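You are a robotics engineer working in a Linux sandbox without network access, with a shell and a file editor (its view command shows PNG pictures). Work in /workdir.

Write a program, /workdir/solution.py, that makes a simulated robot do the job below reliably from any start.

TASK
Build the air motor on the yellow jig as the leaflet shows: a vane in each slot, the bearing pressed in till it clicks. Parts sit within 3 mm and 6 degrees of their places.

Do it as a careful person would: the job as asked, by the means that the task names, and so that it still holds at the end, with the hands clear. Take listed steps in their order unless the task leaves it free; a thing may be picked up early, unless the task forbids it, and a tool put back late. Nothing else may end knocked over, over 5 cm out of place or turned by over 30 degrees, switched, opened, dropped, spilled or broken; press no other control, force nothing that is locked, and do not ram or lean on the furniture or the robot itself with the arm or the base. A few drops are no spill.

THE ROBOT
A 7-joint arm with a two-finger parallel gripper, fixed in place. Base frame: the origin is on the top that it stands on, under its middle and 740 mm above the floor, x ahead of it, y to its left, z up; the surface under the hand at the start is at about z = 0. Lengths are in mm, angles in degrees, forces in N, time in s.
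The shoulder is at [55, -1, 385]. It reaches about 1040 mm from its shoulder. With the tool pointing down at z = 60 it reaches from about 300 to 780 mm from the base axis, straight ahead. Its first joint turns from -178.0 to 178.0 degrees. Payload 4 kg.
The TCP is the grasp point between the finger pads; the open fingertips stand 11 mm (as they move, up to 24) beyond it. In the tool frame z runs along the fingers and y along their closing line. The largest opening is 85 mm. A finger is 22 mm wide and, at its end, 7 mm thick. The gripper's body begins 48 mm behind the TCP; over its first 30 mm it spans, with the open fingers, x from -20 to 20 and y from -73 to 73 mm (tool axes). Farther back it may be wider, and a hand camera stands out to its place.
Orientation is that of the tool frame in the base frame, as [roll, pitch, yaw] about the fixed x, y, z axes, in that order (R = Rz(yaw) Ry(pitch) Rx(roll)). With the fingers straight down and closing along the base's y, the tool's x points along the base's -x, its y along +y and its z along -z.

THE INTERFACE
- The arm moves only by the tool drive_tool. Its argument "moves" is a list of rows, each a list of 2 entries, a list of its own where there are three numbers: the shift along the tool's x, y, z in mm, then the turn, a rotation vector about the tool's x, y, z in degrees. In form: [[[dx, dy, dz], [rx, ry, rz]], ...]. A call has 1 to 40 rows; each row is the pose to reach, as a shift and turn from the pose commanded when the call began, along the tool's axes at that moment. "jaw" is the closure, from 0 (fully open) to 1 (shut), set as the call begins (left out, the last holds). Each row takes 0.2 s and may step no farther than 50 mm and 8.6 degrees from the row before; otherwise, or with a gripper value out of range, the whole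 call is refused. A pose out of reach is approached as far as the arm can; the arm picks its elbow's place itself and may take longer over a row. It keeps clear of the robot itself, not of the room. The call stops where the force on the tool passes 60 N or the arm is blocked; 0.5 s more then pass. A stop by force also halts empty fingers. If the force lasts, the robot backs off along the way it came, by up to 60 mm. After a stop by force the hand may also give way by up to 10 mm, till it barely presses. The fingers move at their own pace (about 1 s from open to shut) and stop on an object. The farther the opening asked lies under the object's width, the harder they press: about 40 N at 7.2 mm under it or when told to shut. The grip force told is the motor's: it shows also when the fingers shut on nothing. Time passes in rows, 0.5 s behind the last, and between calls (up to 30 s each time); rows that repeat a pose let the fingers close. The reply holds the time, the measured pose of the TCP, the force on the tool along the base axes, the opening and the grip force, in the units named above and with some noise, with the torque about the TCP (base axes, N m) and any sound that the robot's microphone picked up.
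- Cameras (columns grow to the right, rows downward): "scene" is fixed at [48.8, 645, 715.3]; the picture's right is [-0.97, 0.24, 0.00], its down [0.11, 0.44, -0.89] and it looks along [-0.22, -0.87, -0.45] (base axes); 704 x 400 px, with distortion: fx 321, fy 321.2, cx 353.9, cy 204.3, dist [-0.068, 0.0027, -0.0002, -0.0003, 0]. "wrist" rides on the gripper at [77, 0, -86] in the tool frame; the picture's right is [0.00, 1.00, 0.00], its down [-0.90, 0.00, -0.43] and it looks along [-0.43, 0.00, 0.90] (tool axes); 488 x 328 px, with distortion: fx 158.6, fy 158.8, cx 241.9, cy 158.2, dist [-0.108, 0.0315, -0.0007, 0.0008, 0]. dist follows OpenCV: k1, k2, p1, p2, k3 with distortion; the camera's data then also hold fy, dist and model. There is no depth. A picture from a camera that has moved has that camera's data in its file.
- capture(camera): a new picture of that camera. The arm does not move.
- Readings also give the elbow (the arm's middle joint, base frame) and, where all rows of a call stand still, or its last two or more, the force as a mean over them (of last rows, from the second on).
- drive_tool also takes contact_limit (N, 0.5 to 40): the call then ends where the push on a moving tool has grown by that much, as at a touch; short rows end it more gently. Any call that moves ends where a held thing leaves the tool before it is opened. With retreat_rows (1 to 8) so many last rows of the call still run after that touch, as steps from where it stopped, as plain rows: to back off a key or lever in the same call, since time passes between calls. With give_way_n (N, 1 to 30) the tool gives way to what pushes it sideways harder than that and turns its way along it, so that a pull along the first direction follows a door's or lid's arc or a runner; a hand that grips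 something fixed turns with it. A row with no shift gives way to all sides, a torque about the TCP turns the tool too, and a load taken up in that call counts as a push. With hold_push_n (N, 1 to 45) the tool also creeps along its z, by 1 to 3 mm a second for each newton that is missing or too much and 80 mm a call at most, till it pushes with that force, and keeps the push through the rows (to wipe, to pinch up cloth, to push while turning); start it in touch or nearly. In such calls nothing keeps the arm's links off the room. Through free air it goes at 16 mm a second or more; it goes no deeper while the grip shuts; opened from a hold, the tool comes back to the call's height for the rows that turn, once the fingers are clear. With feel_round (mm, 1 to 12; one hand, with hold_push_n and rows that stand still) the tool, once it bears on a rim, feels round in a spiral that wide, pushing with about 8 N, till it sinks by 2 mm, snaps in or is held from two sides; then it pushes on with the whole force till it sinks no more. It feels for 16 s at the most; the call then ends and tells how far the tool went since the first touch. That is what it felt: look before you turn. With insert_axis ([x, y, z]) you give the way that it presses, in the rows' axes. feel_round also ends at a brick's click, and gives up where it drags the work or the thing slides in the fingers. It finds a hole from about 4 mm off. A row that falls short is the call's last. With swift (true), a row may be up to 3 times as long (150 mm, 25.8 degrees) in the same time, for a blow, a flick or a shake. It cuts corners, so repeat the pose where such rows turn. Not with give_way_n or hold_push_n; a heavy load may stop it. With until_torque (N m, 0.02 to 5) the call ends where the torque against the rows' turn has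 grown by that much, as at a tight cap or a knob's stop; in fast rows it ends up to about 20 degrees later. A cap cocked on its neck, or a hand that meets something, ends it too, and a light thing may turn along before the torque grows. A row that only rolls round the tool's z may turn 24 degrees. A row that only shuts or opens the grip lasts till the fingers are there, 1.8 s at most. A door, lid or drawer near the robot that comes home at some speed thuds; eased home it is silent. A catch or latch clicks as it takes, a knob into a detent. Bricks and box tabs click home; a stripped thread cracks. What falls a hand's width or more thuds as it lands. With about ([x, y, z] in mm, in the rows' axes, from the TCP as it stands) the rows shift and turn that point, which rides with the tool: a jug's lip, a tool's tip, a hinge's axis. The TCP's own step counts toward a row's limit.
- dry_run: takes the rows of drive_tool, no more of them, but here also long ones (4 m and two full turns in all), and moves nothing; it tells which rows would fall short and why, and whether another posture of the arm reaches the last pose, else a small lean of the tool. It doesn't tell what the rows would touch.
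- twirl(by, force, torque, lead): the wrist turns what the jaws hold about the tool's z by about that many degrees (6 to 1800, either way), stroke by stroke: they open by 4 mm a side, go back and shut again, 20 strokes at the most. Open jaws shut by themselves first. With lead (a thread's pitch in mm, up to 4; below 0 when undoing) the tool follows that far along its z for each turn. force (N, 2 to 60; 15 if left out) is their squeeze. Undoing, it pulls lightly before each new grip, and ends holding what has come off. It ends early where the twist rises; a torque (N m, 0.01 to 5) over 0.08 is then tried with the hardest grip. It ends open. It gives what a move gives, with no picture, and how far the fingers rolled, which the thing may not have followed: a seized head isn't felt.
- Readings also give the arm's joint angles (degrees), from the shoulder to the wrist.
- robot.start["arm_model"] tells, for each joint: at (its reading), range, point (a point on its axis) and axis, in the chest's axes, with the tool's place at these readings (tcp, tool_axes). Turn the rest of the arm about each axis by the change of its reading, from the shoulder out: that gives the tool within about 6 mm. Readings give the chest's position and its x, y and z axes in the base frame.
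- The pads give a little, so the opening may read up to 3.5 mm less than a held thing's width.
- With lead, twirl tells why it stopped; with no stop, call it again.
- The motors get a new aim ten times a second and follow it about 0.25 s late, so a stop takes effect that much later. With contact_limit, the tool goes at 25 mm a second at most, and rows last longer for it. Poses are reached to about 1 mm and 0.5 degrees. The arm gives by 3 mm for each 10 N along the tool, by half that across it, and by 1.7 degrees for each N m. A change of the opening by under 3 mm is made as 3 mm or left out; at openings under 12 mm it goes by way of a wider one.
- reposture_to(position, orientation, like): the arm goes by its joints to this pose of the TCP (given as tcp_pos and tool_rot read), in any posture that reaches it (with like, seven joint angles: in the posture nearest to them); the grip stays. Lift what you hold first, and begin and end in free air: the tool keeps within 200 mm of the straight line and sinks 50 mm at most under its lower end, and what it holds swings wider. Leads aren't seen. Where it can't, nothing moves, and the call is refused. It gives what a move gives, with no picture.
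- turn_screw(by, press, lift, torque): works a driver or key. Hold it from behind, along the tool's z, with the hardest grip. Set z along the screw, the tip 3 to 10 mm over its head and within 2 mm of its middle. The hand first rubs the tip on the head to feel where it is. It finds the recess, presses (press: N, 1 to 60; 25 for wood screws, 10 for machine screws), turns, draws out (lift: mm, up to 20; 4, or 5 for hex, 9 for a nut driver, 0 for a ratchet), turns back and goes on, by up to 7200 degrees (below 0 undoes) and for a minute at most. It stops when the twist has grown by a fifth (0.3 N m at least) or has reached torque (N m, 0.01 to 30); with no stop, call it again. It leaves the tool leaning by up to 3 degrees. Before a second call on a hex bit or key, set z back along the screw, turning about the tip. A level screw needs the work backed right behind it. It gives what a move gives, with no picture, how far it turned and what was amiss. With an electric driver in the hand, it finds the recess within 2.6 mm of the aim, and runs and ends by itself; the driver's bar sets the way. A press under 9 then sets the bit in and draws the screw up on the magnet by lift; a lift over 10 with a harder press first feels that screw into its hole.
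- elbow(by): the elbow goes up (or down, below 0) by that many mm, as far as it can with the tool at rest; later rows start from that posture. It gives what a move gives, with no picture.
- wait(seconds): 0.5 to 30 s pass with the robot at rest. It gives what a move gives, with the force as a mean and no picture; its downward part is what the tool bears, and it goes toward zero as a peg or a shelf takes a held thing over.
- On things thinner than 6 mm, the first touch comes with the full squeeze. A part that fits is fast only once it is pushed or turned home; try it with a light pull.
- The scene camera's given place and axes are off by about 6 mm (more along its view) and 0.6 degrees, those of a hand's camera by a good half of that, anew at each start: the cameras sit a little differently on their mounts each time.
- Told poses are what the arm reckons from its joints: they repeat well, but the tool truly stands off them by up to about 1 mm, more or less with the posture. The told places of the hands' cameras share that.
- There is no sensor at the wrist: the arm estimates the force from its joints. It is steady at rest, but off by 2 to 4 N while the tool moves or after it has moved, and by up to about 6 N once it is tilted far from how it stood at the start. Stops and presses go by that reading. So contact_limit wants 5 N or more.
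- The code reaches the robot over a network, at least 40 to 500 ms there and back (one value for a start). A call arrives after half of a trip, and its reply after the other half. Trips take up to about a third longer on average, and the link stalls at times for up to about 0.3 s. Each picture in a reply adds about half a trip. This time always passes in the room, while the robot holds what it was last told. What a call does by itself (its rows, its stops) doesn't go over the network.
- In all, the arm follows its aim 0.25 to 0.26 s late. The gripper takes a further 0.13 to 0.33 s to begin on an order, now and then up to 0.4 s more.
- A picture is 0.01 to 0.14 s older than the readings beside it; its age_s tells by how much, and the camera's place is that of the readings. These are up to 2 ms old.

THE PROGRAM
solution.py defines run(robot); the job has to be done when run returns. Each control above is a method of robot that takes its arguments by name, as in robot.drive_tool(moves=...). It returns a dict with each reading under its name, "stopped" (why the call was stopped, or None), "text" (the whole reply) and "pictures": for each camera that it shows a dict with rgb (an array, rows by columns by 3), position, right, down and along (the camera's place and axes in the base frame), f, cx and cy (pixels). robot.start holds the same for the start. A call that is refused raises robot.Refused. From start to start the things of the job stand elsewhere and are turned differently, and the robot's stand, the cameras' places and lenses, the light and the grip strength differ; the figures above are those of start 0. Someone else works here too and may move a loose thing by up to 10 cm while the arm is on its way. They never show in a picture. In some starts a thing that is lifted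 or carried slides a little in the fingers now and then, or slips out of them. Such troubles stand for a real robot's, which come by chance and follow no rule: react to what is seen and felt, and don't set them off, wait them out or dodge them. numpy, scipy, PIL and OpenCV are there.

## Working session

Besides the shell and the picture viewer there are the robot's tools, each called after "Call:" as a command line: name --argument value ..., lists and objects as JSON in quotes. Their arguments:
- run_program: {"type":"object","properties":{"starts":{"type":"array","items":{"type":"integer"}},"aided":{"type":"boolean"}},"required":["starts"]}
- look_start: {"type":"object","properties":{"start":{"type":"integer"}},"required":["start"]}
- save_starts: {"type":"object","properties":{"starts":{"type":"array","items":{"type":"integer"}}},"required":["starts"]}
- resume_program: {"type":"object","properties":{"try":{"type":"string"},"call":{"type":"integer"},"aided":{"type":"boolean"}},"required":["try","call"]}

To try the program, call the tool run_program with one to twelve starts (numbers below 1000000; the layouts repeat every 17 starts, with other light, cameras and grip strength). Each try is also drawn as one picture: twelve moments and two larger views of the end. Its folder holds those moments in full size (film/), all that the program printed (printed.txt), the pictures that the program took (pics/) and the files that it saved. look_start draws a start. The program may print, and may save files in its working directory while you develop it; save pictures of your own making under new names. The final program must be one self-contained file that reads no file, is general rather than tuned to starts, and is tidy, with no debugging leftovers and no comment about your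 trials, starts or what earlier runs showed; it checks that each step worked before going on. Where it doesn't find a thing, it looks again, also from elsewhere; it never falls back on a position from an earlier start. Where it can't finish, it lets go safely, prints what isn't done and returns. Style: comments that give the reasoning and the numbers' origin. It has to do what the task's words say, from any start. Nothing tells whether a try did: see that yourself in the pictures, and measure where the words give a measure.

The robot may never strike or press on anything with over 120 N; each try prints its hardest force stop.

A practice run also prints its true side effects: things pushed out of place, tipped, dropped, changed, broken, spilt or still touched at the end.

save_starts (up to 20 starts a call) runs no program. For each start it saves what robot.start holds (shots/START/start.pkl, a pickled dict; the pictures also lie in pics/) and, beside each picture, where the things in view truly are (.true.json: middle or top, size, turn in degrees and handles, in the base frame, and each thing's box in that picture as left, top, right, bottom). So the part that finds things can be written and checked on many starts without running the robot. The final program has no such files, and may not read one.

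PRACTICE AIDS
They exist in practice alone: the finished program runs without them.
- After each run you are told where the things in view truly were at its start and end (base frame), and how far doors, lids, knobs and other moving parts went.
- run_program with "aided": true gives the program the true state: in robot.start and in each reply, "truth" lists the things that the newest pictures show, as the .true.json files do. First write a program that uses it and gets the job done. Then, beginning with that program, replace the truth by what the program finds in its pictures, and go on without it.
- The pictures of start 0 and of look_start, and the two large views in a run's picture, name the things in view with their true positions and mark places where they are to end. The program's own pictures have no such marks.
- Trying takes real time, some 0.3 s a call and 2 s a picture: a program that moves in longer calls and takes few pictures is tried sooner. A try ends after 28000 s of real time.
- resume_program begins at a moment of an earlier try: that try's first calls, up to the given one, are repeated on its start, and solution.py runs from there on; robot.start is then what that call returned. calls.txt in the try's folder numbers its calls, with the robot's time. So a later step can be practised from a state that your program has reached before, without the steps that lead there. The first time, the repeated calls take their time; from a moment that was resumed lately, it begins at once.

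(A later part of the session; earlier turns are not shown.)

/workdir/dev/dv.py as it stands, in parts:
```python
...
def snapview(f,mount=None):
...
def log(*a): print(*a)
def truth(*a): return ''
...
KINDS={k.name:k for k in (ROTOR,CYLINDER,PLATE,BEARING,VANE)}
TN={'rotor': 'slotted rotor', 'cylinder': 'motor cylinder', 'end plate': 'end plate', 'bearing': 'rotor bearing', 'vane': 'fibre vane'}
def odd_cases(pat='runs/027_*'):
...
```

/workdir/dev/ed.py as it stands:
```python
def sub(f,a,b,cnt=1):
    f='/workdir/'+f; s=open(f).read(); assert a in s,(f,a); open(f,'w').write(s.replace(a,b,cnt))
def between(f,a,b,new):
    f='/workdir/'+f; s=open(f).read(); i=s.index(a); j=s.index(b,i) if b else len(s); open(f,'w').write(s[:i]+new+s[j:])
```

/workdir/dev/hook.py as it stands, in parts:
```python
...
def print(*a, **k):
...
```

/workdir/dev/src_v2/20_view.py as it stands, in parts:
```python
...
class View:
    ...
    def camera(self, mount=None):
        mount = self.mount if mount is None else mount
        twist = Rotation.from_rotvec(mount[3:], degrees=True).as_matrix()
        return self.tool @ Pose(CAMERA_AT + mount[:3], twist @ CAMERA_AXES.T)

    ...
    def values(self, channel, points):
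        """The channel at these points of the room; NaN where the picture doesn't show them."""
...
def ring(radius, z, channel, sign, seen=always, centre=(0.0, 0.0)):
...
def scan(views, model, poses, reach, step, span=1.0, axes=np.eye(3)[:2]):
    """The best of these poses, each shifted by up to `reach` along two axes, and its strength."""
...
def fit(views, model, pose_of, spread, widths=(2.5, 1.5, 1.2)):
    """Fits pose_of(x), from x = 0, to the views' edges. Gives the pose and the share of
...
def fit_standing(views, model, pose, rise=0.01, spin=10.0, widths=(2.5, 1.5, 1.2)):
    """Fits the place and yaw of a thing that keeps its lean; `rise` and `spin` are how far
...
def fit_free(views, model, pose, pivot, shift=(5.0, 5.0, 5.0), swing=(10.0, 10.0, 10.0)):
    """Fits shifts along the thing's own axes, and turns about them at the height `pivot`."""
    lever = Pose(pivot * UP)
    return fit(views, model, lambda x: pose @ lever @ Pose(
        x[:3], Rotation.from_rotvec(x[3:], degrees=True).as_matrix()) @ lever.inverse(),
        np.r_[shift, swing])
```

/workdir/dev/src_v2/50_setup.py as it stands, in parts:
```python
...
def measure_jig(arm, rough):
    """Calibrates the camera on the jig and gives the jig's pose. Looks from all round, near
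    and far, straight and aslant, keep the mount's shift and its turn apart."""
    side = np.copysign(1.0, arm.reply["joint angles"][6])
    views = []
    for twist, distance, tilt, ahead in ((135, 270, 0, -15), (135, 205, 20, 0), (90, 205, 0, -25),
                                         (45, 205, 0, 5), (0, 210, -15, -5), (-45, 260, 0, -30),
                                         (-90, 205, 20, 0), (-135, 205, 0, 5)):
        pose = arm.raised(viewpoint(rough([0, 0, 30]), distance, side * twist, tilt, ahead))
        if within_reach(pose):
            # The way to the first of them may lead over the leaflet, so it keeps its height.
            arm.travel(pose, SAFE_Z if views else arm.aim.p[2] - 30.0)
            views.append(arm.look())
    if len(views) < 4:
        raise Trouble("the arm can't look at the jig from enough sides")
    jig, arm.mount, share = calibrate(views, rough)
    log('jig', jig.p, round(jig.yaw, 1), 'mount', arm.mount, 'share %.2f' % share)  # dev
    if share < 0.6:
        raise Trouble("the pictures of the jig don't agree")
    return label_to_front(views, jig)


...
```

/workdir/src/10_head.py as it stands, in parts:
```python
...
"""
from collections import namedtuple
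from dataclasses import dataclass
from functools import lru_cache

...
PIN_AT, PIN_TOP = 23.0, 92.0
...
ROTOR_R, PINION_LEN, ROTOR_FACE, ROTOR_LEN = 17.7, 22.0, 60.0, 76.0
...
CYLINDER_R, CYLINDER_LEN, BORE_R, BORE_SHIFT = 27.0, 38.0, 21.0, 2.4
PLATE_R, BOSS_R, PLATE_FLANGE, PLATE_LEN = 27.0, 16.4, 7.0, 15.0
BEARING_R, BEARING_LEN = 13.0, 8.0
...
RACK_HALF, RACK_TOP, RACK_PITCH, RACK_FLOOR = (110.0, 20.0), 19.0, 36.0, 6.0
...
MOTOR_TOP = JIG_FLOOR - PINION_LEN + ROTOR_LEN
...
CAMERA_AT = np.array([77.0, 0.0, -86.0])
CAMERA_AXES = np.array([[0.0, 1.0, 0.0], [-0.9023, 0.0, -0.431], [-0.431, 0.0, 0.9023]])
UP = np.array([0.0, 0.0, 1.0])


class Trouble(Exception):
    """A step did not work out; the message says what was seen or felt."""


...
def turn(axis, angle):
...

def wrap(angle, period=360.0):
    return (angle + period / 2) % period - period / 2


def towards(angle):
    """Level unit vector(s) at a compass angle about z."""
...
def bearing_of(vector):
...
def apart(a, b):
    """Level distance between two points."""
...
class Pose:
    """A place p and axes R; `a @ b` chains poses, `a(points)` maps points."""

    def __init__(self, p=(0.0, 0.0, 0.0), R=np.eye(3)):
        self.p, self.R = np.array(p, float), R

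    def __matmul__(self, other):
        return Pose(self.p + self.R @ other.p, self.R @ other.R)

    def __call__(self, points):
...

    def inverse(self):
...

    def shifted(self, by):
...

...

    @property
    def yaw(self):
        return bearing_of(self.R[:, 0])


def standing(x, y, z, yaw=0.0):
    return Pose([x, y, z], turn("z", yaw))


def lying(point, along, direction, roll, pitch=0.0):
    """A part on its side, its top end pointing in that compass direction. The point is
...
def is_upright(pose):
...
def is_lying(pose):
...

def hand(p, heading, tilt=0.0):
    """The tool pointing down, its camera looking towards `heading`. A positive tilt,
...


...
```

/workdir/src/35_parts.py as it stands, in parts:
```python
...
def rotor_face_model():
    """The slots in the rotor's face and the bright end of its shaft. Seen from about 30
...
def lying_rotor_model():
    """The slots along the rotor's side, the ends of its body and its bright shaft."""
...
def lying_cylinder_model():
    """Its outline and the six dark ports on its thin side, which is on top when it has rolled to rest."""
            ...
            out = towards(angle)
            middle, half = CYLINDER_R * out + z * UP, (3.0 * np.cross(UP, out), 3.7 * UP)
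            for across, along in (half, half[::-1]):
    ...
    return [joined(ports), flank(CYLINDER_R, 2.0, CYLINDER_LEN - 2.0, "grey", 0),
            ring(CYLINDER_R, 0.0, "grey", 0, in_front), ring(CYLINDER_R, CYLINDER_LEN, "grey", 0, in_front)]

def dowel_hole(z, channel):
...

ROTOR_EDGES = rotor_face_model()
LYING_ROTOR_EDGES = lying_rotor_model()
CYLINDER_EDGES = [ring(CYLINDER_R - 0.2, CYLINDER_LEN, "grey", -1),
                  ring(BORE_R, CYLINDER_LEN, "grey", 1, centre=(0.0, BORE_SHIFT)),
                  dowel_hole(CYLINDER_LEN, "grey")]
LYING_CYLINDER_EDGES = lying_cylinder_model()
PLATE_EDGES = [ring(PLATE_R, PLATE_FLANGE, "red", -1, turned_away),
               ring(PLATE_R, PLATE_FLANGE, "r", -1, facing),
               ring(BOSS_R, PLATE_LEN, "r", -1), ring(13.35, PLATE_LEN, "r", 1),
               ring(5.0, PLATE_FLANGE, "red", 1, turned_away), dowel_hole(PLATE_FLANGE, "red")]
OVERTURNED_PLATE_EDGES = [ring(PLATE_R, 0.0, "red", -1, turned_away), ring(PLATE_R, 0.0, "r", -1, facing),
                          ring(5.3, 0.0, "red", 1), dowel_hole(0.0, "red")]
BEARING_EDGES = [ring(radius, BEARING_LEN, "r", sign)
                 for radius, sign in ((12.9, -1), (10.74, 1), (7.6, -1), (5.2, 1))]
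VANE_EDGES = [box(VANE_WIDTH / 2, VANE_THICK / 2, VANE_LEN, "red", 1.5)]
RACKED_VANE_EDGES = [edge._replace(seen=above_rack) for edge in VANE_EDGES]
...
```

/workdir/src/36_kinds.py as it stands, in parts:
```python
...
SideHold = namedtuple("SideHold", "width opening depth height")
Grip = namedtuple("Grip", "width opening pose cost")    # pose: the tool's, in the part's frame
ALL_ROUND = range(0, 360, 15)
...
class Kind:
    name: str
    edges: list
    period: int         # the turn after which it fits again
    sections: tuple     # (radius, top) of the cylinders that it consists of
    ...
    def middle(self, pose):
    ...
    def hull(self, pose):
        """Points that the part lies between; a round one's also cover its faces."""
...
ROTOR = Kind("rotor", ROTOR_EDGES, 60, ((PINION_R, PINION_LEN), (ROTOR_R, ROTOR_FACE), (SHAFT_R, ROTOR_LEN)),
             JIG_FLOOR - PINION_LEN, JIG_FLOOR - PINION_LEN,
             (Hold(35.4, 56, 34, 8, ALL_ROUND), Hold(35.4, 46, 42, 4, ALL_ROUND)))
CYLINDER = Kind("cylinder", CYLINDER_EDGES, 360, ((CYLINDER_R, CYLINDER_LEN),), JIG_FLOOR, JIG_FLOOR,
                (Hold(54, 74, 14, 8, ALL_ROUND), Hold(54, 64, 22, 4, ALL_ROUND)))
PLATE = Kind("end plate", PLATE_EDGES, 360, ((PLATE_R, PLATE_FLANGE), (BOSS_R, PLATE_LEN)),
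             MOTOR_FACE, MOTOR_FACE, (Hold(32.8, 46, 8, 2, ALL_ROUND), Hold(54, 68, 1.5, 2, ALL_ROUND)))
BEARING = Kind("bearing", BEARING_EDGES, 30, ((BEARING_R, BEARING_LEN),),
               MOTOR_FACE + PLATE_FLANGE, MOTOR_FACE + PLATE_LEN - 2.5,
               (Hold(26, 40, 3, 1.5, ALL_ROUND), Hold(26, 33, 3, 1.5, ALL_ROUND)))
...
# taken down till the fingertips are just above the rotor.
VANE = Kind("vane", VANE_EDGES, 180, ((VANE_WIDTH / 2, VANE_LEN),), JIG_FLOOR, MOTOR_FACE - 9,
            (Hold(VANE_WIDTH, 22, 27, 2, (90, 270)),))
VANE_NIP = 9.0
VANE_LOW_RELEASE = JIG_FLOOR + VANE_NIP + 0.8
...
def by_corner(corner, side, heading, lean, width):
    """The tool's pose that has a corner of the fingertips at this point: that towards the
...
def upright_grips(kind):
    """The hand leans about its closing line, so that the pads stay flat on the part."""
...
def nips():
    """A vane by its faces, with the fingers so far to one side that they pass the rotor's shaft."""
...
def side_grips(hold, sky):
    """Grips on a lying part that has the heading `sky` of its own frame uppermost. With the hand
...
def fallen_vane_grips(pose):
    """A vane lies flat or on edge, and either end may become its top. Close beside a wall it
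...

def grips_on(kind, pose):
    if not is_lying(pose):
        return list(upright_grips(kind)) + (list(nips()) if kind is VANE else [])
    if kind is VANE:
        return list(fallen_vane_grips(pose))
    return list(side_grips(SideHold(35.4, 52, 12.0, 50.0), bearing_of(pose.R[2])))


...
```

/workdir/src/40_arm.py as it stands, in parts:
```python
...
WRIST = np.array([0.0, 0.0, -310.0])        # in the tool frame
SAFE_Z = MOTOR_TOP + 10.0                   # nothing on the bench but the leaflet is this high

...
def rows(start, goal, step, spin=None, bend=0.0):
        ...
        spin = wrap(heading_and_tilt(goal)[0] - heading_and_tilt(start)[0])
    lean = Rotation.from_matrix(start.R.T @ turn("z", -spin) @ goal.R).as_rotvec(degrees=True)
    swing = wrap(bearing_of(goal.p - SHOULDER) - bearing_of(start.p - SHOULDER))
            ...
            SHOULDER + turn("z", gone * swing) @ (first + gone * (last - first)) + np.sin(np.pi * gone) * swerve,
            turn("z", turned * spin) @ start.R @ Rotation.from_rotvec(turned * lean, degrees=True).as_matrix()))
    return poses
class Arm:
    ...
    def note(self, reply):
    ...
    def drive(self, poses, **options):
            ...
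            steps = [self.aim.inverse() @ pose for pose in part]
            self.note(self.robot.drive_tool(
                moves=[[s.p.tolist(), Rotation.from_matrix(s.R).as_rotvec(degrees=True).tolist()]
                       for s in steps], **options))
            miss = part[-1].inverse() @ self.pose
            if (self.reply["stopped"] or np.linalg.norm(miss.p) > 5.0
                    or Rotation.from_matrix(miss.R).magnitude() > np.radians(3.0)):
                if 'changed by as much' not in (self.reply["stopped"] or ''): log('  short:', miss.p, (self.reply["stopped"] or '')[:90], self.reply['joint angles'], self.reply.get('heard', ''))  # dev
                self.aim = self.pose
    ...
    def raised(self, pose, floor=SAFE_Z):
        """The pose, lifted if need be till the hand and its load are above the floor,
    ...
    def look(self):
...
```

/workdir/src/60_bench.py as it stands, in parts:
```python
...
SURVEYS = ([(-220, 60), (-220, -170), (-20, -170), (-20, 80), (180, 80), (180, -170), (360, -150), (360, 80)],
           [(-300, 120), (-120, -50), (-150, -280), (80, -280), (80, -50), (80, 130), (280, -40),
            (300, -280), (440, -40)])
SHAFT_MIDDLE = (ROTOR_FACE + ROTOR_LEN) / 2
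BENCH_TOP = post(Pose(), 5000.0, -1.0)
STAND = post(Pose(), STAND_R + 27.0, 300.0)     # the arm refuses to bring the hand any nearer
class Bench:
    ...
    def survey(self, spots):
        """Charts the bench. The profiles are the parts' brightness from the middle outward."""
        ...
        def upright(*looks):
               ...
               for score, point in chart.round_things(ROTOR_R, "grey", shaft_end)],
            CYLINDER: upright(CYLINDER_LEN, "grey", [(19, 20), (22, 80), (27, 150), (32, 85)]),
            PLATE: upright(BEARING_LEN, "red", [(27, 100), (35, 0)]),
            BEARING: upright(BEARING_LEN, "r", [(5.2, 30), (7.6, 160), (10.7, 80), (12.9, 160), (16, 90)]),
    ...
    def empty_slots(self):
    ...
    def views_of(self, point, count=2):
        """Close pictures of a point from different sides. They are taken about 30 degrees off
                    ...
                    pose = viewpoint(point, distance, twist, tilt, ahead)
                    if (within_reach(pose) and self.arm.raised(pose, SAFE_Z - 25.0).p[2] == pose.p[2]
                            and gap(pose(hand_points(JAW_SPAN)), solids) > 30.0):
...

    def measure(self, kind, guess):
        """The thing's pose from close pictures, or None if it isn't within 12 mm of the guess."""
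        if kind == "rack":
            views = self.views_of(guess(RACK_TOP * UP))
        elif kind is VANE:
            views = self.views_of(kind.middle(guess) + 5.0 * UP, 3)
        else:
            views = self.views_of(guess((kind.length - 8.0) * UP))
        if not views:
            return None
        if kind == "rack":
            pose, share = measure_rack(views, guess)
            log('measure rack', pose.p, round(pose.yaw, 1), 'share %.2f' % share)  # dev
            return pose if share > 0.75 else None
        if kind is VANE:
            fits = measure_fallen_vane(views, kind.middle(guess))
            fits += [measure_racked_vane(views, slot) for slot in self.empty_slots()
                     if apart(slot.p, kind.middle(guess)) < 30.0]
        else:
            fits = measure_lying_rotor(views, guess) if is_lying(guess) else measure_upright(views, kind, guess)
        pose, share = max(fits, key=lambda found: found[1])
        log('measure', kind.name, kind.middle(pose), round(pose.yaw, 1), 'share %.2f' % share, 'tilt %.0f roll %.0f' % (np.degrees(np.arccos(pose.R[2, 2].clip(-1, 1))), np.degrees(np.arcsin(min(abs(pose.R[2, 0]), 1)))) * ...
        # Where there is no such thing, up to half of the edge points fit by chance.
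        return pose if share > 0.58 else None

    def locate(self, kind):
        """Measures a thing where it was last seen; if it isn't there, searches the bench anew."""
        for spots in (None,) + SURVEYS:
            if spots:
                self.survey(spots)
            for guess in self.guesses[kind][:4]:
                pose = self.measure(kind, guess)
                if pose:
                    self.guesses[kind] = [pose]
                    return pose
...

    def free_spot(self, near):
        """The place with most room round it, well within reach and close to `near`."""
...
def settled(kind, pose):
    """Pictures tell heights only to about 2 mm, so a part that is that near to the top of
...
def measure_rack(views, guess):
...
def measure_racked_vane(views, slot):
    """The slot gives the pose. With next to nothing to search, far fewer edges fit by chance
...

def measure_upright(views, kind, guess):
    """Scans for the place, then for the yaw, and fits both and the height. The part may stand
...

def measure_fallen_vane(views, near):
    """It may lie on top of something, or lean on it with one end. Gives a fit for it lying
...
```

```bash
cd /workdir && cat > /tmp/p4.py <<'EOF'
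exec(open('dev/ed.py').read())
f = 'src/10_head.py'
sub(f, '''class Trouble(Exception):
    """A step did not work out; the message says what was seen or felt."""
''', '''class Stuck(Exception):
    """The job can't go on; the message says what was seen or felt."""


class Trouble(Stuck):
    """A step did not work out, but may be tried again."""
''')
sub(f, "from collections import namedtuple\n", "from collections import namedtuple\nfrom contextlib import suppress\n")
sub(f, "UP = np.array([0.0, 0.0, 1.0])\n", "\nORIGIN, UP = np.zeros(3), np.array([0.0, 0.0, 1.0])\n")
sub(f, '''    @property
    def yaw(self):''', '''    def swung(self, rotation, pivot):
        """Turned by a rotation in the base axes about one of its own points."""
        return Pose(self(pivot), rotation @ self.R) @ Pose(-pivot)

    @property
    def yaw(self):''')
sub(f, '''def wrap(angle''', '''def rotation(vector):
    return Rotation.from_rotvec(vector, degrees=True).as_matrix()


def rotation_vector(matrix):
    return Rotation.from_matrix(matrix).as_rotvec(degrees=True)


def wrap(angle''')
sub(f, '''    def swung(self, rotation, pivot):
        """Turned by a rotation in the base axes about one of its own points."""
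        return Pose(self(pivot), rotation @ self.R) @ Pose(-pivot)''', '''    def swung(self, vector, pivot):
        """Turned by a rotation vector in the base axes, about one of its own points."""
        return Pose(self(pivot), rotation(vector) @ self.R) @ Pose(-pivot)''')
sub(f, '''def standing(x''', '''def differ(a, b, shift, angle):
    """Whether two poses are more than this shift or this angle apart."""
    return np.linalg.norm(a.p - b.p) > shift or np.linalg.norm(rotation_vector(a.R.T @ b.R)) > angle


def standing(x''')
f = 'src/20_view.py'
sub(f, '''        twist = Rotation.from_rotvec(mount[3:], degrees=True).as_matrix()
        return self.tool @ Pose(CAMERA_AT + mount[:3], twist @ CAMERA_AXES.T)''', '''        return self.tool @ Pose(CAMERA_AT + mount[:3], rotation(mount[3:]) @ CAMERA_AXES.T)''')
sub(f, '''    return fit(views, model, lambda x: pose @ lever @ Pose(
        x[:3], Rotation.from_rotvec(x[3:], degrees=True).as_matrix()) @ lever.inverse(),
        np.r_[shift, swing])''', '''    return fit(views, model, lambda x: pose @ lever @ Pose(x[:3], rotation(x[3:])) @ lever.inverse(),
               np.r_[shift, swing])''')
f = 'src/35_parts.py'
between(f, "ROTOR_EDGES = rotor_face_model()", "VANE_EDGES = [box", '''ROTOR_EDGES = rotor_face_model()
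CYLINDER_EDGES = [ring(CYLINDER_R - 0.2, CYLINDER_LEN, "grey", -1),
                  ring(BORE_R, CYLINDER_LEN, "grey", 1, centre=(0.0, BORE_SHIFT)),
                  dowel_hole(CYLINDER_LEN, "grey")]
PLATE_EDGES = [ring(PLATE_R, PLATE_FLANGE, "red", -1, turned_away),
               ring(PLATE_R, PLATE_FLANGE, "r", -1, facing),
               ring(BOSS_R, PLATE_LEN, "r", -1), ring(13.35, PLATE_LEN, "r", 1),
               ring(5.0, PLATE_FLANGE, "red", 1, turned_away), dowel_hole(PLATE_FLANGE, "red")]
OVERTURNED_PLATE_EDGES = [ring(PLATE_R, 0.0, "red", -1, turned_away), ring(PLATE_R, 0.0, "r", -1, facing),
                          ring(5.3, 0.0, "red", 1), dowel_hole(0.0, "red")]
BEARING_EDGES = [ring(radius, BEARING_LEN, "r", sign)
                 for radius, sign in ((12.9, -1), (10.74, 1), (7.6, -1), (5.2, 1))]
''')
s = open(f).read().rstrip('\n') + '''

# How a round part may be met: its edges, and the poses round a point that a search begins with.
# Upright comes first. The cylinder and the bearing are the same either way up.
Look = namedtuple("Look", "edges poses")
ROTOR_LOOKS = (Look(ROTOR_EDGES, [standing(*ORIGIN, yaw) for yaw in (0, 20, 40)]),
               Look(lying_rotor_model(), [lying(ORIGIN, SHAFT_MIDDLE, direction, roll)
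                                          for direction in range(0, 360, 8) for roll in (0, 20, 40)]))
CYLINDER_LOOKS = (Look(CYLINDER_EDGES, [standing(*ORIGIN, yaw) for yaw in (0, 90, 180, 270)]),
                  Look(lying_cylinder_model(), [lying(ORIGIN, CYLINDER_LEN / 2, direction, -90.0)
                                                for direction in range(0, 180, 10)]))
PLATE_LOOKS = (Look(PLATE_EDGES, [Pose()]), Look(OVERTURNED_PLATE_EDGES, [Pose(R=turn("x", 180.0))]))
BEARING_LOOKS = (Look(BEARING_EDGES, [Pose()]),)
'''
open(f, 'w').write(s)
sub('src/10_head.py', "CYLINDER_R, CYLINDER_LEN,", "SHAFT_MIDDLE = (ROTOR_FACE + ROTOR_LEN) / 2\nCYLINDER_R, CYLINDER_LEN,")
f = 'src/36_kinds.py'
sub(f, "    edges: list\n", "    looks: tuple\n")
for a in ("ROTOR", "CYLINDER", "PLATE", "BEARING"): sub(f, a + "_EDGES", a + "_LOOKS")
sub(f, 'Kind("vane", VANE_EDGES,', 'Kind("vane", (),')
sub(f, '''def grips_on(kind, pose):
    if not is_lying(pose):
        return list(upright_grips(kind)) + (list(nips()) if kind is VANE else [])
    if kind is VANE:
        return list(fallen_vane_grips(pose))
    return list(side_grips(SideHold(35.4, 52, 12.0, 50.0), bearing_of(pose.R[2])))
''', '''def overturned_plate_grips():
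    """By the rim, with the hand leaning as far as it can, so that it can then swing furthest."""
    on_boss = Pose(PLATE_LEN * UP, turn("x", 180.0))
    for heading in ALL_ROUND:
        yield Grip(54, 68, on_boss @ by_corner(2.0 * UP - 3.0 * towards(heading), 1, heading, FLIP / 2, 54), 0.0)


def grips_on(kind, pose):
    if kind is VANE:
        return list(fallen_vane_grips(pose)) if is_lying(pose) else [*upright_grips(kind), *nips()]
    if is_lying(pose) and kind in SIDE_HOLDS:
        return list(side_grips(SIDE_HOLDS[kind], bearing_of(pose.R[2])))
    return list(overturned_plate_grips() if is_overturned(pose) else upright_grips(kind))
''')
sub(f, "VANE_NIP = 9.0", '''SIDE_HOLDS = {ROTOR: SideHold(35.4, 52, 12.0, 50.0), CYLINDER: SideHold(54, 72, 12.0, 19.0)}
FLIP = 110.0    # the most that the hand can turn a part over in one hold
VANE_NIP = 9.0''')
sub('src/10_head.py', '''def hand(p''', '''def is_overturned(pose):
    return pose.R[2, 2] < -0.5


def hand(p''')
f = 'src/40_arm.py'
sub(f, "SAFE_Z = MOTOR_TOP + 10.0                   # nothing on the bench but the leaflet is this high", "SAFE_Z = 140.0      # only the leaflet is higher, even with a part fallen on the motor")
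sub(f, 'Rotation.from_matrix(start.R.T @ turn("z", -spin) @ goal.R).as_rotvec(degrees=True)', 'rotation_vector(start.R.T @ turn("z", -spin) @ goal.R)')
sub(f, 'Rotation.from_rotvec(turned * lean, degrees=True).as_matrix()', 'rotation(turned * lean)')
between(f, "            self.note(self.robot.drive_tool(", "                if 'changed by", '''            self.note(self.robot.drive_tool(
                moves=[[step.p.tolist(), rotation_vector(step.R).tolist()] for step in steps], **options))
            if self.reply["stopped"] or differ(self.pose, part[-1], 5.0, 3.0):
''')
sub(f, "log('  short:', miss.p,", "log('  short:', (part[-1].inverse() @ self.pose).p,")
f = 'src/50_setup.py'
sub(f, "side * twist, tilt, ahead))", "side * twist, tilt, ahead), PIN_TOP + 14.0)")
sub(f, "SAFE_Z if views else arm.aim.p[2] - 30.0", "SAFE_Z if views else max(arm.aim.p[2] - 30.0, SAFE_Z)")
f = 'src/60_bench.py'
sub(f, "SHAFT_MIDDLE = (ROTOR_FACE + ROTOR_LEN) / 2\n", "")
sub(f, "self.arm.raised(pose, SAFE_Z - 25.0)", "self.arm.raised(pose, ROTOR_LEN + 5.0)")
sub(f, '''[(19, 20), (22, 80), (27, 150), (32, 85)]),''', '''[(19, 20), (22, 80), (27, 150), (32, 85)])
            + upright(45.0, "grey", [(19, 160), (27, 100), (40, 80)]),      # on its side it is a bright patch''')
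between(f, "    def measure(self", "    def free_spot", '''    def measure(self, kind, guess):
        """The thing's pose from close pictures, or None if it isn't near the guess. Where there
        is no such thing, up to half of the edge points fit by chance, and more for the plain rack."""
        if kind == "rack":
            views = self.views_of(guess(RACK_TOP * UP))
            pose, share = measure_rack(views, guess) if views else (None, 0.0)
            log('measure rack', pose.p, round(pose.yaw, 1), 'share %.2f' % share)  # dev
            return pose if share > 0.75 else None
        point = kind.middle(guess) + 5.0 * UP if kind is VANE else guess((kind.length - 8.0) * UP)
        views = self.views_of(point, 3 if kind is VANE else 2)
        if not views:
            return None
        if kind is VANE:
            fits = measure_fallen_vane(views, kind.middle(guess))
            fits += [measure_racked_vane(views, slot) for slot in self.empty_slots() if apart(slot.p, point) < 30.0]
        else:
            fits = measure_round(views, kind, np.r_[point[:2], kind.hull(guess)[:, 2].min()])
        pose, share = max(fits, key=lambda found: found[1])
        log('measure', kind.name, kind.middle(pose), round(pose.yaw, 1), 'share %.2f' % share, 'tilt %.0f roll %.0f' % (np.degrees(np.arccos(pose.R[2, 2].clip(-1, 1))), np.degrees(np.arcsin(min(abs(pose.R[2, 0]), 1)))) * int(pose.R[2, 2] < .999), truth(views[-1], kind, pose), [round(s, 2) for p, s in fits])  # dev
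        return pose if share > 0.58 else None

    def locate(self, kind):
        """Measures a thing where it was last seen; if it isn't there, searches the bench anew."""
        for spots in (None,) + SURVEYS:
            if spots:
                self.survey(spots)
            for guess in self.guesses[kind][:5]:
                pose = self.measure(kind, guess)
                if pose:
                    self.guesses[kind] = [pose]
                    return pose
        raise Stuck("can't find the " + getattr(kind, "name", kind))

''')
between(f, "def measure_upright(", "def measure_fallen_vane", '''def search_round(views, kind, look, ground):
    """Finds a part that has about this look, over a point of the ground. It may rest on
    something or lean on it, so it is scanned for by place, by lean and by its own turn."""
    edges, pivot = look.edges, np.vstack([edge.points for edge in look.edges])[:, 2].mean() * UP

    def best_turn(pose):
        return scan(views, edges, [pose @ standing(*ORIGIN, yaw) for yaw in range(0, kind.period, 5)], 3.0, 1.0)[0]

    poses = [pose.shifted(ground + (rise - kind.hull(pose)[:, 2].min()) * UP)
             for pose in look.poses for rise in range(0, 25, 6)]
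    pose, _ = scan(views, edges, poses, 18.0, 3.0, span=2.0)
    poses = [pose.swung([x, y, 0], pivot).shifted(rise * UP) for rise in (-4, 0, 4)
             for x in range(-40, 41, 8) for y in range(-40, 41, 8) if np.hypot(x, y) < 42]
    pose, _ = scan(views, edges, poses, 4.5, 1.5, span=1.5)
    pose, share = fit_free(views, edges, best_turn(pose), pivot[2])
    axis = pose.R[:, 2]
    lean = wrap(np.degrees(np.arccos(axis[2].clip(-1.0, 1.0))), 90.0)
    if abs(lean) > 4.0:     # else it is the pictures' error
        return pose, share
    pose = pose.swung(-lean * towards(bearing_of(axis) + 90.0), pivot)
    low = kind.hull(pose)[:, 2].min() < 12.0
    return fit_standing(views, edges, best_turn(settled(kind, pose) if low else pose), rise=0.01 if low else 4.0)


def measure_round(views, kind, ground):
    """The part's other look is only tried if it plainly isn't upright: an upright plate,
    for one, has all the edges of an overturned one."""
    fits = [search_round(views, kind, kind.looks[0], ground)]
    if fits[0][1] < 0.6:
        fits += [search_round(views, kind, look, ground) for look in kind.looks[1:]]
    return fits


''')
EOF
python3 /tmp/p4.py; cat > dev/t33.py <<'EOF'
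exec(open('/workdir/dev/dv.py').read())
C=odd_cases()
for d,ns,c in (('025_start3',(80,81),(199.1,-409.2)),('026_start4',(66,67),(486.4,-39.3)),('026_start6',(45,46),(334.6,-158.4))):
    V=[snapview(glob.glob(f'runs/{d}/snap_{n:03d}*')[0]) for n in ns]; C.append((d,PLATE,V,dict(centre=np.r_[c,7.5],tilt=180,yaw=0)))
rng=np.random.default_rng(0)
for i,(d,k,V,t) in enumerate(C):
    if not t['tilt']: continue
    c=np.array(t['centre'],float); t0=time.time()
    if k is ROTOR and t['tilt']==90:
        c=max((c+s*30*towards(t['yaw']+a) for s in(-1,1) for a in (0,90)),key=lambda p:np.nanmean([v.values('grey',p[None]+4*UP) for v in V]))
    F=measure_round(V[:2],k,np.r_[c[:2]+rng.uniform(-7,7,2),0])
    print(i,k.name,'tilt',t['tilt'],['%.2f e%.1f t%.0f'%(s,np.linalg.norm(k.middle(p)-t['centre']),np.degrees(np.arccos(p.R[2,2].clip(-1,1)))) for p,s in F],'%.0fs'%(time.time()-t0),flush=True)
EOF
cat > dev/t34.py <<'EOF'
# the new round-part measure on all logged measurements
exec(open('/workdir/dev/dv.py').read())
for d in sorted(glob.glob('runs/028_*')+glob.glob('runs/021_*')):
    o=[]
    for l in open(d+'/log.txt'):
        m=re.match(r'\[(\d+)\] measure (rotor|cylinder|end plate|bearing) \[([^\]]*)\] (\S+) share (\S+)',l)
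        if not m or int(m[1])>90: continue
        n=int(m[1]); k=KINDS[m[2]]; c=np.array(m[3].split(),float); V=[snapview(glob.glob(f'{d}/snap_{j:03d}*')[0]) for j in (n-1,n)]
        T=[t for v in V for t in v.truth if t['name']==TN[k.name]]
        if not T: continue
        t=T[0]; z=c[2]-k.length/2; z=0 if z<12 else k.home; g=np.r_[c[:2]+[4,-3],z]
        if 'tilt 90 roll' in l: g[:2]+=30*towards(float(m[4])+0)[:2]*0
        p,s=max(measure_round(V,k,g),key=lambda f:f[1]); e0=np.linalg.norm(c-t['centre']); e=np.linalg.norm(k.middle(p)-t['centre'])
        o.append('%s %s>%.2f'%(k.name[0],m[5],s)+(' e%.1f>%.1f y%.0f'%(e0,e,wrap(t['yaw']-p.yaw,k.period)*(k is not BEARING)) if e0<15 else ' X')+('' if is_upright(p) else ' T'))
    print(d[5:],' | '.join(o),flush=True)
EOF
(python3 dev/t33.py > /tmp/a.txt 2>&1 &) ; timeout 570 python3 dev/t34.py; cat /tmp/a.txt
```

```text
021_start0 r 0.86>0.61 X | r 0.88>0.77 X | c 0.96>0.96 X | c 0.79>0.79 X | e 0.83>0.83 e8.0>0.8 y1 | e 0.78>0.79 e8.3>0.9 y2 | b 0.86>0.85 e4.0>0.5 y-0 | b 0.96>0.96 e4.3>0.6 y0
021_start1 r 0.76>0.78 X | r 0.75>0.88 X | c 0.96>0.96 X | c 0.85>0.85 X
021_start2 r 0.81>0.87 X | r 0.82>0.88 X | c 0.99>0.99 X | c 0.91>0.91 X
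021_start3 r 0.77>0.78 X | r 0.71>0.84 X T | c 0.99>0.99 X | c 0.90>0.88 X
021_start4 r 0.79>0.86 X | r 0.77>0.86 X | c 1.00>1.00 X | c 0.90>0.90 X | e 0.95>0.95 e8.0>0.9 y0 | e 0.87>0.87 e7.1>0.9 y2 | b 1.00>1.00 e4.1>1.1 y-0 | b 1.00>1.00 e3.8>0.6 y-0
021_start5 r 0.75>0.78 X | r 0.75>0.82 X | c 0.98>0.98 X | c 0.84>0.84 X
021_start6 r 0.90>0.88 X | r 0.79>0.86 X | c 0.90>0.90 X | c 0.85>0.85 X
021_start7 r 0.90>0.88 X | r 0.84>0.88 X | c 0.92>0.92 X | c 0.88>0.87 X | e 0.89>0.90 e8.1>1.2 y-2 | e 0.80>0.81 e8.1>1.0 y1 | b 0.89>0.85 e4.1>0.6 y0 | b 0.58>0.93 e2.9>0.7 y0 | b 0.56>0.41 e4.5>13.9 y0 T | b 0.22>0.28 X T
021_start8 r 0.82>0.79 X | r 0.84>0.88 X | c 0.07>0.22 X T | c 0.21>0.49 X T | c 0.36>0.52 X T | c 0.22>0.56 X T | c 0.34>0.53 X T | c 0.24>0.41 X T
021_start9 r 0.78>0.67 X T | r 0.76>0.65 X T | r 0.77>0.86 X | c 0.99>0.99 X | c 0.93>0.93 X | e 0.97>0.97 e8.0>0.8 y0 | e 0.87>0.87 e8.1>1.1 y1 | b 1.00>0.99 e4.0>0.3 y0 | b 0.98>0.36 e3.6>16.9 y-0 T
028_start1 r 0.82>0.88 e0.5>2.8 y-1 T | r 0.92>0.91 e1.2>1.2 y-1 | c 0.95>0.95 e0.8>0.8 y-1 | c 0.83>0.85 e0.5>0.5 y-4 | e 0.90>0.90 e0.8>0.8 y-0 | e 0.85>0.85 e0.9>0.9 y2 | b 0.97>0.98 e0.3>0.2 y-0 | b 0.99>0.66 e0.2>7.7 y-0
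028_start15 r 0.85>0.85 e0.6>0.6 y-0 | r 0.89>0.88 e0.8>0.8 y0 | c 0.94>0.94 e0.4>0.4 y0 | c 0.89>0.89 e1.0>1.0 y-1 | e 0.88>0.88 e0.6>0.6 y1 | e 0.81>0.81 e1.1>1.1 y2 | b 0.96>0.97 e0.3>0.3 y-0 | b 0.98>0.65 e0.7>7.5 y-0
028_start17 r 0.86>0.86 e1.9>1.8 y-0 | r 0.88>0.88 e2.3>2.3 y0 | c 0.99>0.99 e1.5>1.5 y-0 | c 0.87>0.87 e1.1>1.1 y-2
028_start18 r 0.88>0.88 e0.3>0.4 y-1 | r 0.89>0.88 e0.6>0.6 y-0 | c 1.00>1.00 e1.1>1.2 y0 | c 0.93>0.93 e0.8>0.8 y0 | e 0.88>0.88 e0.6>0.7 y0 | e 0.85>0.85 e0.4>0.4 y1 | b 0.99>1.00 e0.8>0.8 y-0 | b 0.99>0.37 e0.9>14.4 y-0 T
028_start19 r 0.19>0.33 X T | r 0.24>0.32 X T | r 0.40>0.46 X T | r 0.19>0.34 X T | r 0.22>0.43 X T | r 0.28>0.28 X T | r 0.40>0.43 X T | r 0.31>0.28 X T | r 0.80>0.79 e0.6>0.6 y-1 | r 0.88>0.89 e1.3>1.3 y-1 | c 0.96>0.96 e0.6>0.6 y-0 | c 0.07>0.19 X T | c 0.85>0.85 e0.5>0.5 y0 | c 0.85>0.85 e0.7>0.7 y-0 | c 0.81>0.81 e0.7>0.8 y1 | c 0.85>0.85 e1.0>1.0 y1 | c 0.85>0.85 e0.8>0.8 y0 | c 0.85>0.85 e0.7>0.7 y1 | c 0.85>0.85 e0.7>0.8 y-0
028_start3 r 0.87>0.87 e1.0>1.0 y0 | r 0.80>0.82 e0.8>0.9 y1 | c 0.99>0.99 e0.3>0.3 y-0 | c 0.87>0.87 e0.3>0.3 y-1 | e 0.91>0.91 e0.6>0.6 y1 | e 0.88>0.88 e0.3>0.4 y2 | b 1.00>1.00 e0.1>0.1 y0 | b 1.00>0.58 e0.3>10.7 y0 T
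028_start4 r 0.79>0.78 e0.4>0.4 y0 | r 0.08>0.35 X T | r 0.08>0.33 X T | r 0.22>0.24 X T | r 0.32>0.45 X T | r 0.20>0.32 X T | r 0.21>0.28 X T
028_start6 r 0.76>0.77 e0.9>0.9 y0 | r 0.85>0.85 e1.0>1.0 y-0 | c 0.90>0.90 e1.3>1.2 y1 | c 0.88>0.89 e1.5>1.5 y-2 | e 0.82>0.82 e1.1>1.1 y-0 | e 0.82>0.82 e0.7>0.6 y2 | b 0.88>0.84 e1.7>1.7 y-0 | b 0.89>0.48 e1.3>7.7 y0 T
0 rotor tilt 90 ['0.14 e56.0 t21', '0.69 e0.9 t90'] 12s
1 cylinder tilt 90 ['0.28 e7.5 t36', '0.84 e1.2 t90'] 4s
5 cylinder tilt 26 ['0.90 e1.2 t25'] 1s
8 rotor tilt 90 ['0.12 e57.1 t34', '0.61 e1.2 t90'] 10s
9 cylinder tilt 90 ['0.22 e23.5 t5', '0.97 e1.0 t90'] 4s
12 rotor tilt 90 ['0.25 e34.9 t21', '0.65 e0.8 t90'] 9s
13 cylinder tilt 180 ['0.98 e1.1 t0'] 3s
16 rotor tilt 90 ['0.19 e32.0 t12', '0.64 e3.0 t80'] 11s
17 cylinder tilt 90 ['0.29 e10.6 t31', '0.92 e0.1 t90'] 4s
18 end plate tilt 14 ['0.91 e0.6 t14'] 2s
20 rotor tilt 90 ['0.23 e35.6 t7', '0.74 e0.4 t90'] 9s
21 cylinder tilt 9 ['0.98 e0.8 t9'] 1s
22 end plate tilt 12 ['0.95 e0.6 t12'] 5s
23 bearing tilt 180 ['0.97 e0.7 t0'] 2s
25 cylinder tilt 90 ['0.32 e7.9 t35', '0.81 e0.3 t90'] 4s
28 end plate tilt 180 ['0.45 e8.0 t0', '0.90 e0.1 t180'] 6s
29 end plate tilt 180 ['0.46 e8.0 t0', '0.94 e0.1 t180'] 8s
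30 end plate tilt 180 ['0.43 e8.0 t0', '0.83 e0.1 t180'] 9s
```

```bash
cd /workdir && cat > /tmp/p5.py <<'EOF'
exec(open('dev/ed.py').read())
f = 'src/60_bench.py'
between(f, "def search_round(", "def measure_fallen_vane", '''def over_ground(kind, poses, ground, rises):
    return [pose.shifted(ground + (rise - kind.hull(pose)[:, 2].min()) * UP) for pose in poses for rise in rises]


def best_turn(views, kind, edges, pose, reach):
    poses = [pose @ standing(*ORIGIN, yaw) for yaw in range(0, kind.period, 5)]
    return scan(views, edges, poses, reach, 0.75)[0]


def fit_level(views, kind, edges, pose):
    """Fits a part that doesn't lean, and its height too unless it is down on the bench."""
    pose, share = fit_standing(views, edges, pose, rise=4.0)
    return fit_standing(views, edges, settled(kind, pose)) if kind.hull(pose)[:, 2].min() < 12.0 else (pose, share)


def measure_upright(views, kind, ground):
    """The part may stand higher than guessed: on the jig's base, or not quite home."""
    edges, fits = kind.looks[0].edges, []
    for rise in (0.0, 4.0, 8.0):
        poses = [standing(*ground + rise * UP, k * kind.period / 8) for k in range(8)]
        pose, _ = scan(views, edges, poses, 12.0, 1.5)
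        fits.append(fit_level(views, kind, edges, best_turn(views, kind, edges, pose, 1.5)))
    return fits


def measure_tumbled(views, kind, look, ground):
    """A part that has about this look may rest on something or lean on it. Gives a level fit
    and a leaning one, which has to be clearly better to count, being so much freer."""
    edges, pivot = look.edges, np.vstack([edge.points for edge in look.edges])[:, 2].mean() * UP
    level, _ = scan(views, edges, over_ground(kind, look.poses, ground, range(0, 25, 6)), 18.0, 2.25, span=1.5)
    poses = [level.swung([x, y, 0], pivot).shifted(rise * UP) for rise in (-4, 0, 4)
             for x in range(-40, 41, 8) for y in range(-40, 41, 8) if np.hypot(x, y) < 42]
    pose, _ = scan(views, edges, poses, 6.0, 1.5, span=1.5)
    pose, share = fit_free(views, edges, best_turn(views, kind, edges, pose, 3.0), pivot[2])
    axis = pose.R[:, 2]
    lean = wrap(np.degrees(np.arccos(axis[2].clip(-1.0, 1.0))), 90.0)
    level = settled(kind, pose.swung(-lean * towards(bearing_of(axis) + 90.0), pivot))
    return [fit_level(views, kind, edges, best_turn(views, kind, edges, level, 3.0)), (pose, share - 0.1)]


def measure_round(views, kind, ground):
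    """Goes on to the less likely looks only while the part isn't plain to see. The order also
    matters because an upright plate has all the edges of an overturned one."""
    fits = measure_upright(views, kind, ground)
    for look, enough in zip(kind.looks, (0.75, 0.6)):
        if max(share for _, share in fits) < enough:
            fits += measure_tumbled(views, kind, look, ground)
    return fits


''')
s=open('dev/t33.py').read().replace("for p,s in F]","for p,s in [max(F[:3],key=lambda f:f[1])]+F[3:]]"); open('dev/t33.py','w').write(s)
s=open('dev/t34.py').read().replace("+glob.glob('runs/021_*')","+glob.glob('runs/021_start[89]')").replace("z=0 if z<12 else k.home","z=0 if z<12 else k.home").replace("'%s %s>%.2f'%(k.name[0],m[5],s)","'%s%s>%.2f'%(k.name[0],m[5][1:],s)").replace("if not T: continue","if not T or (d.endswith('19') and n>72): continue").replace("t=T[0];","t=T[0]; c=c+(k.length/2*UP if '021' in d and 'tilt 90' not in l else 0);"); open('dev/t34.py','w').write(s)
EOF
python3 /tmp/p5.py; (python3 dev/t33.py > /tmp/a.txt 2>&1 &) ; timeout 570 python3 dev/t34.py; cat /tmp/a.txt
```

```text
021_start8 r.82>0.79 e0.3>0.3 y-0 | r.84>0.88 e0.5>0.4 y0 | c.07>0.21 X T | c.21>0.49 X T | c.36>0.43 X T | c.22>0.46 X T | c.34>0.49 X T | c.24>0.36 X T
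021_start9 r.78>0.67 X T | r.76>0.59 X T | r.77>0.84 e1.1>1.2 y-0 | c.99>0.99 e0.7>0.7 y-0 | c.93>0.93 e1.2>1.3 y-1 | e.97>0.97 e0.8>0.8 y0 | e.87>0.87 e1.1>1.1 y1 | b.00>1.00 e0.3>0.3 y0 | b.98>0.98 e0.8>0.9 y-0
028_start1 r.82>0.82 e0.5>0.5 y-0 | r.92>0.92 e1.2>1.2 y-1 | c.95>0.95 e0.8>0.8 y-1 | c.83>0.84 e0.5>0.4 y-2 | e.90>0.90 e0.8>0.8 y-0 | e.85>0.85 e0.9>0.9 y2 | b.97>0.99 e0.3>0.2 y-0 | b.99>0.99 e0.2>0.2 y-0
028_start15 r.85>0.85 e0.6>0.6 y-0 | r.89>0.89 e0.8>0.8 y0 | c.94>0.94 e0.4>0.4 y0 | c.89>0.89 e1.0>1.0 y-1 | e.88>0.89 e0.6>0.6 y1 | e.81>0.81 e1.1>1.1 y2 | b.96>0.97 e0.3>0.3 y0 | b.98>0.97 e0.7>0.7 y-0
028_start17 r.86>0.86 e1.9>1.8 y-0 | r.88>0.88 e2.3>2.2 y0 | c.99>0.99 e1.5>1.5 y-0 | c.87>0.87 e1.1>1.1 y-2
028_start18 r.88>0.88 e0.3>0.4 y-1 | r.89>0.89 e0.6>0.7 y-0 | c.00>1.00 e1.1>1.2 y0 | c.93>0.92 e0.8>0.8 y0 | e.88>0.88 e0.6>0.7 y0 | e.85>0.85 e0.4>0.4 y1 | b.99>1.00 e0.8>0.8 y0 | b.99>0.99 e0.9>0.9 y0
028_start19 r.19>0.40 X T | r.24>0.35 X T | r.40>0.42 X T | r.19>0.33 X T | r.22>0.40 X T | r.28>0.33 X T | r.40>0.40 X T | r.31>0.29 X T | r.80>0.80 e0.6>0.6 y-1 | r.88>0.88 e1.3>1.3 y-1 | c.96>0.96 e0.6>0.6 y-0 | c.07>0.14 X T | c.85>0.85 e0.5>0.5 y0 | c.85>0.85 e0.7>0.7 y-0
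028_start3 r.87>0.87 e1.0>1.0 y0 | r.80>0.81 e0.8>0.8 y1 | c.99>0.99 e0.3>0.3 y-0 | c.87>0.87 e0.3>0.3 y-1 | e.91>0.91 e0.6>0.6 y1 | e.88>0.88 e0.3>0.4 y2 | b.00>1.00 e0.1>0.1 y0 | b.00>1.00 e0.3>0.3 y0
028_start4 r.79>0.78 e0.4>0.4 y0 | r.08>0.25 X T | r.08>0.34 X T | r.22>0.26 X T | r.32>0.38 X T | r.20>0.28 X T | r.21>0.24 X T
028_start6 r.76>0.77 e0.9>0.9 y0 | r.85>0.87 e1.0>1.0 y-0 | c.90>0.90 e1.3>1.2 y1 | c.88>0.88 e1.5>1.5 y-1 | e.82>0.82 e1.1>1.1 y-0 | e.82>0.82 e0.7>0.6 y2 | b.88>0.87 e1.7>1.7 y0 | b.89>0.91 e1.3>1.4 y-0
0 rotor tilt 90 ['0.11 e48.4 t0', '0.12 e56.6 t0', '0.07 e47.9 t24', '0.71 e1.1 t90', '0.65 e1.2 t92'] 11s
1 cylinder tilt 90 ['0.27 e9.8 t0', '0.33 e10.1 t0', '0.19 e5.4 t35', '0.84 e1.1 t90', '0.78 e0.7 t89'] 6s
5 cylinder tilt 26 ['0.44 e7.7 t0', '0.35 e7.5 t0', '0.80 e1.2 t25'] 3s
8 rotor tilt 90 ['0.14 e38.0 t0', '0.10 e49.1 t0', '0.00 e47.0 t10', '0.61 e1.2 t90', '0.52 e1.4 t91'] 14s
9 cylinder tilt 90 ['0.31 e10.5 t0', '0.21 e24.4 t0', '0.12 e23.4 t6', '0.97 e1.0 t90', '0.87 e1.4 t88'] 8s
12 rotor tilt 90 ['0.24 e37.1 t0', '0.27 e40.7 t0', '0.15 e34.9 t21', '0.63 e2.5 t90', '0.67 e2.5 t92'] 17s
13 cylinder tilt 180 ['0.98 e1.1 t0'] 2s
16 rotor tilt 90 ['0.19 e31.2 t0', '0.12 e46.4 t0', '0.07 e48.3 t45', '0.69 e0.7 t90', '0.61 e0.7 t90'] 18s
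17 cylinder tilt 90 ['0.33 e8.9 t0', '0.28 e9.0 t0', '0.19 e8.8 t39', '0.92 e0.1 t90', '0.83 e0.3 t89'] 11s
18 end plate tilt 14 ['0.50 e2.3 t0', '0.51 e2.2 t0', '0.81 e0.6 t14'] 9s
20 rotor tilt 90 ['0.17 e33.3 t0', '0.18 e38.3 t0', '0.14 e35.3 t7', '0.70 e0.3 t90', '0.65 e0.6 t92'] 11s
21 cylinder tilt 9 ['0.59 e5.5 t0', '0.51 e5.0 t0', '0.88 e0.8 t9'] 3s
22 end plate tilt 12 ['0.64 e2.9 t0', '0.64 e2.9 t0', '0.85 e0.6 t12'] 7s
23 bearing tilt 180 ['0.98 e0.7 t0'] 1s
25 cylinder tilt 90 ['0.26 e4.9 t0', '0.19 e8.6 t0', '0.20 e11.3 t31', '0.81 e0.3 t90', '0.72 e0.6 t90'] 8s
28 end plate tilt 180 ['0.45 e8.0 t0', '0.45 e8.0 t0', '0.37 e7.7 t0', '0.90 e0.1 t180', '0.80 e0.2 t180'] 8s
29 end plate tilt 180 ['0.46 e8.0 t0', '0.46 e8.0 t0', '0.38 e7.6 t0', '0.94 e0.1 t180', '0.86 e0.3 t180'] 8s
30 end plate tilt 180 ['0.43 e8.0 t0', '0.43 e8.0 t0', '0.33 e7.6 t1', '0.83 e0.1 t180', '0.73 e0.4 t179'] 8s
```

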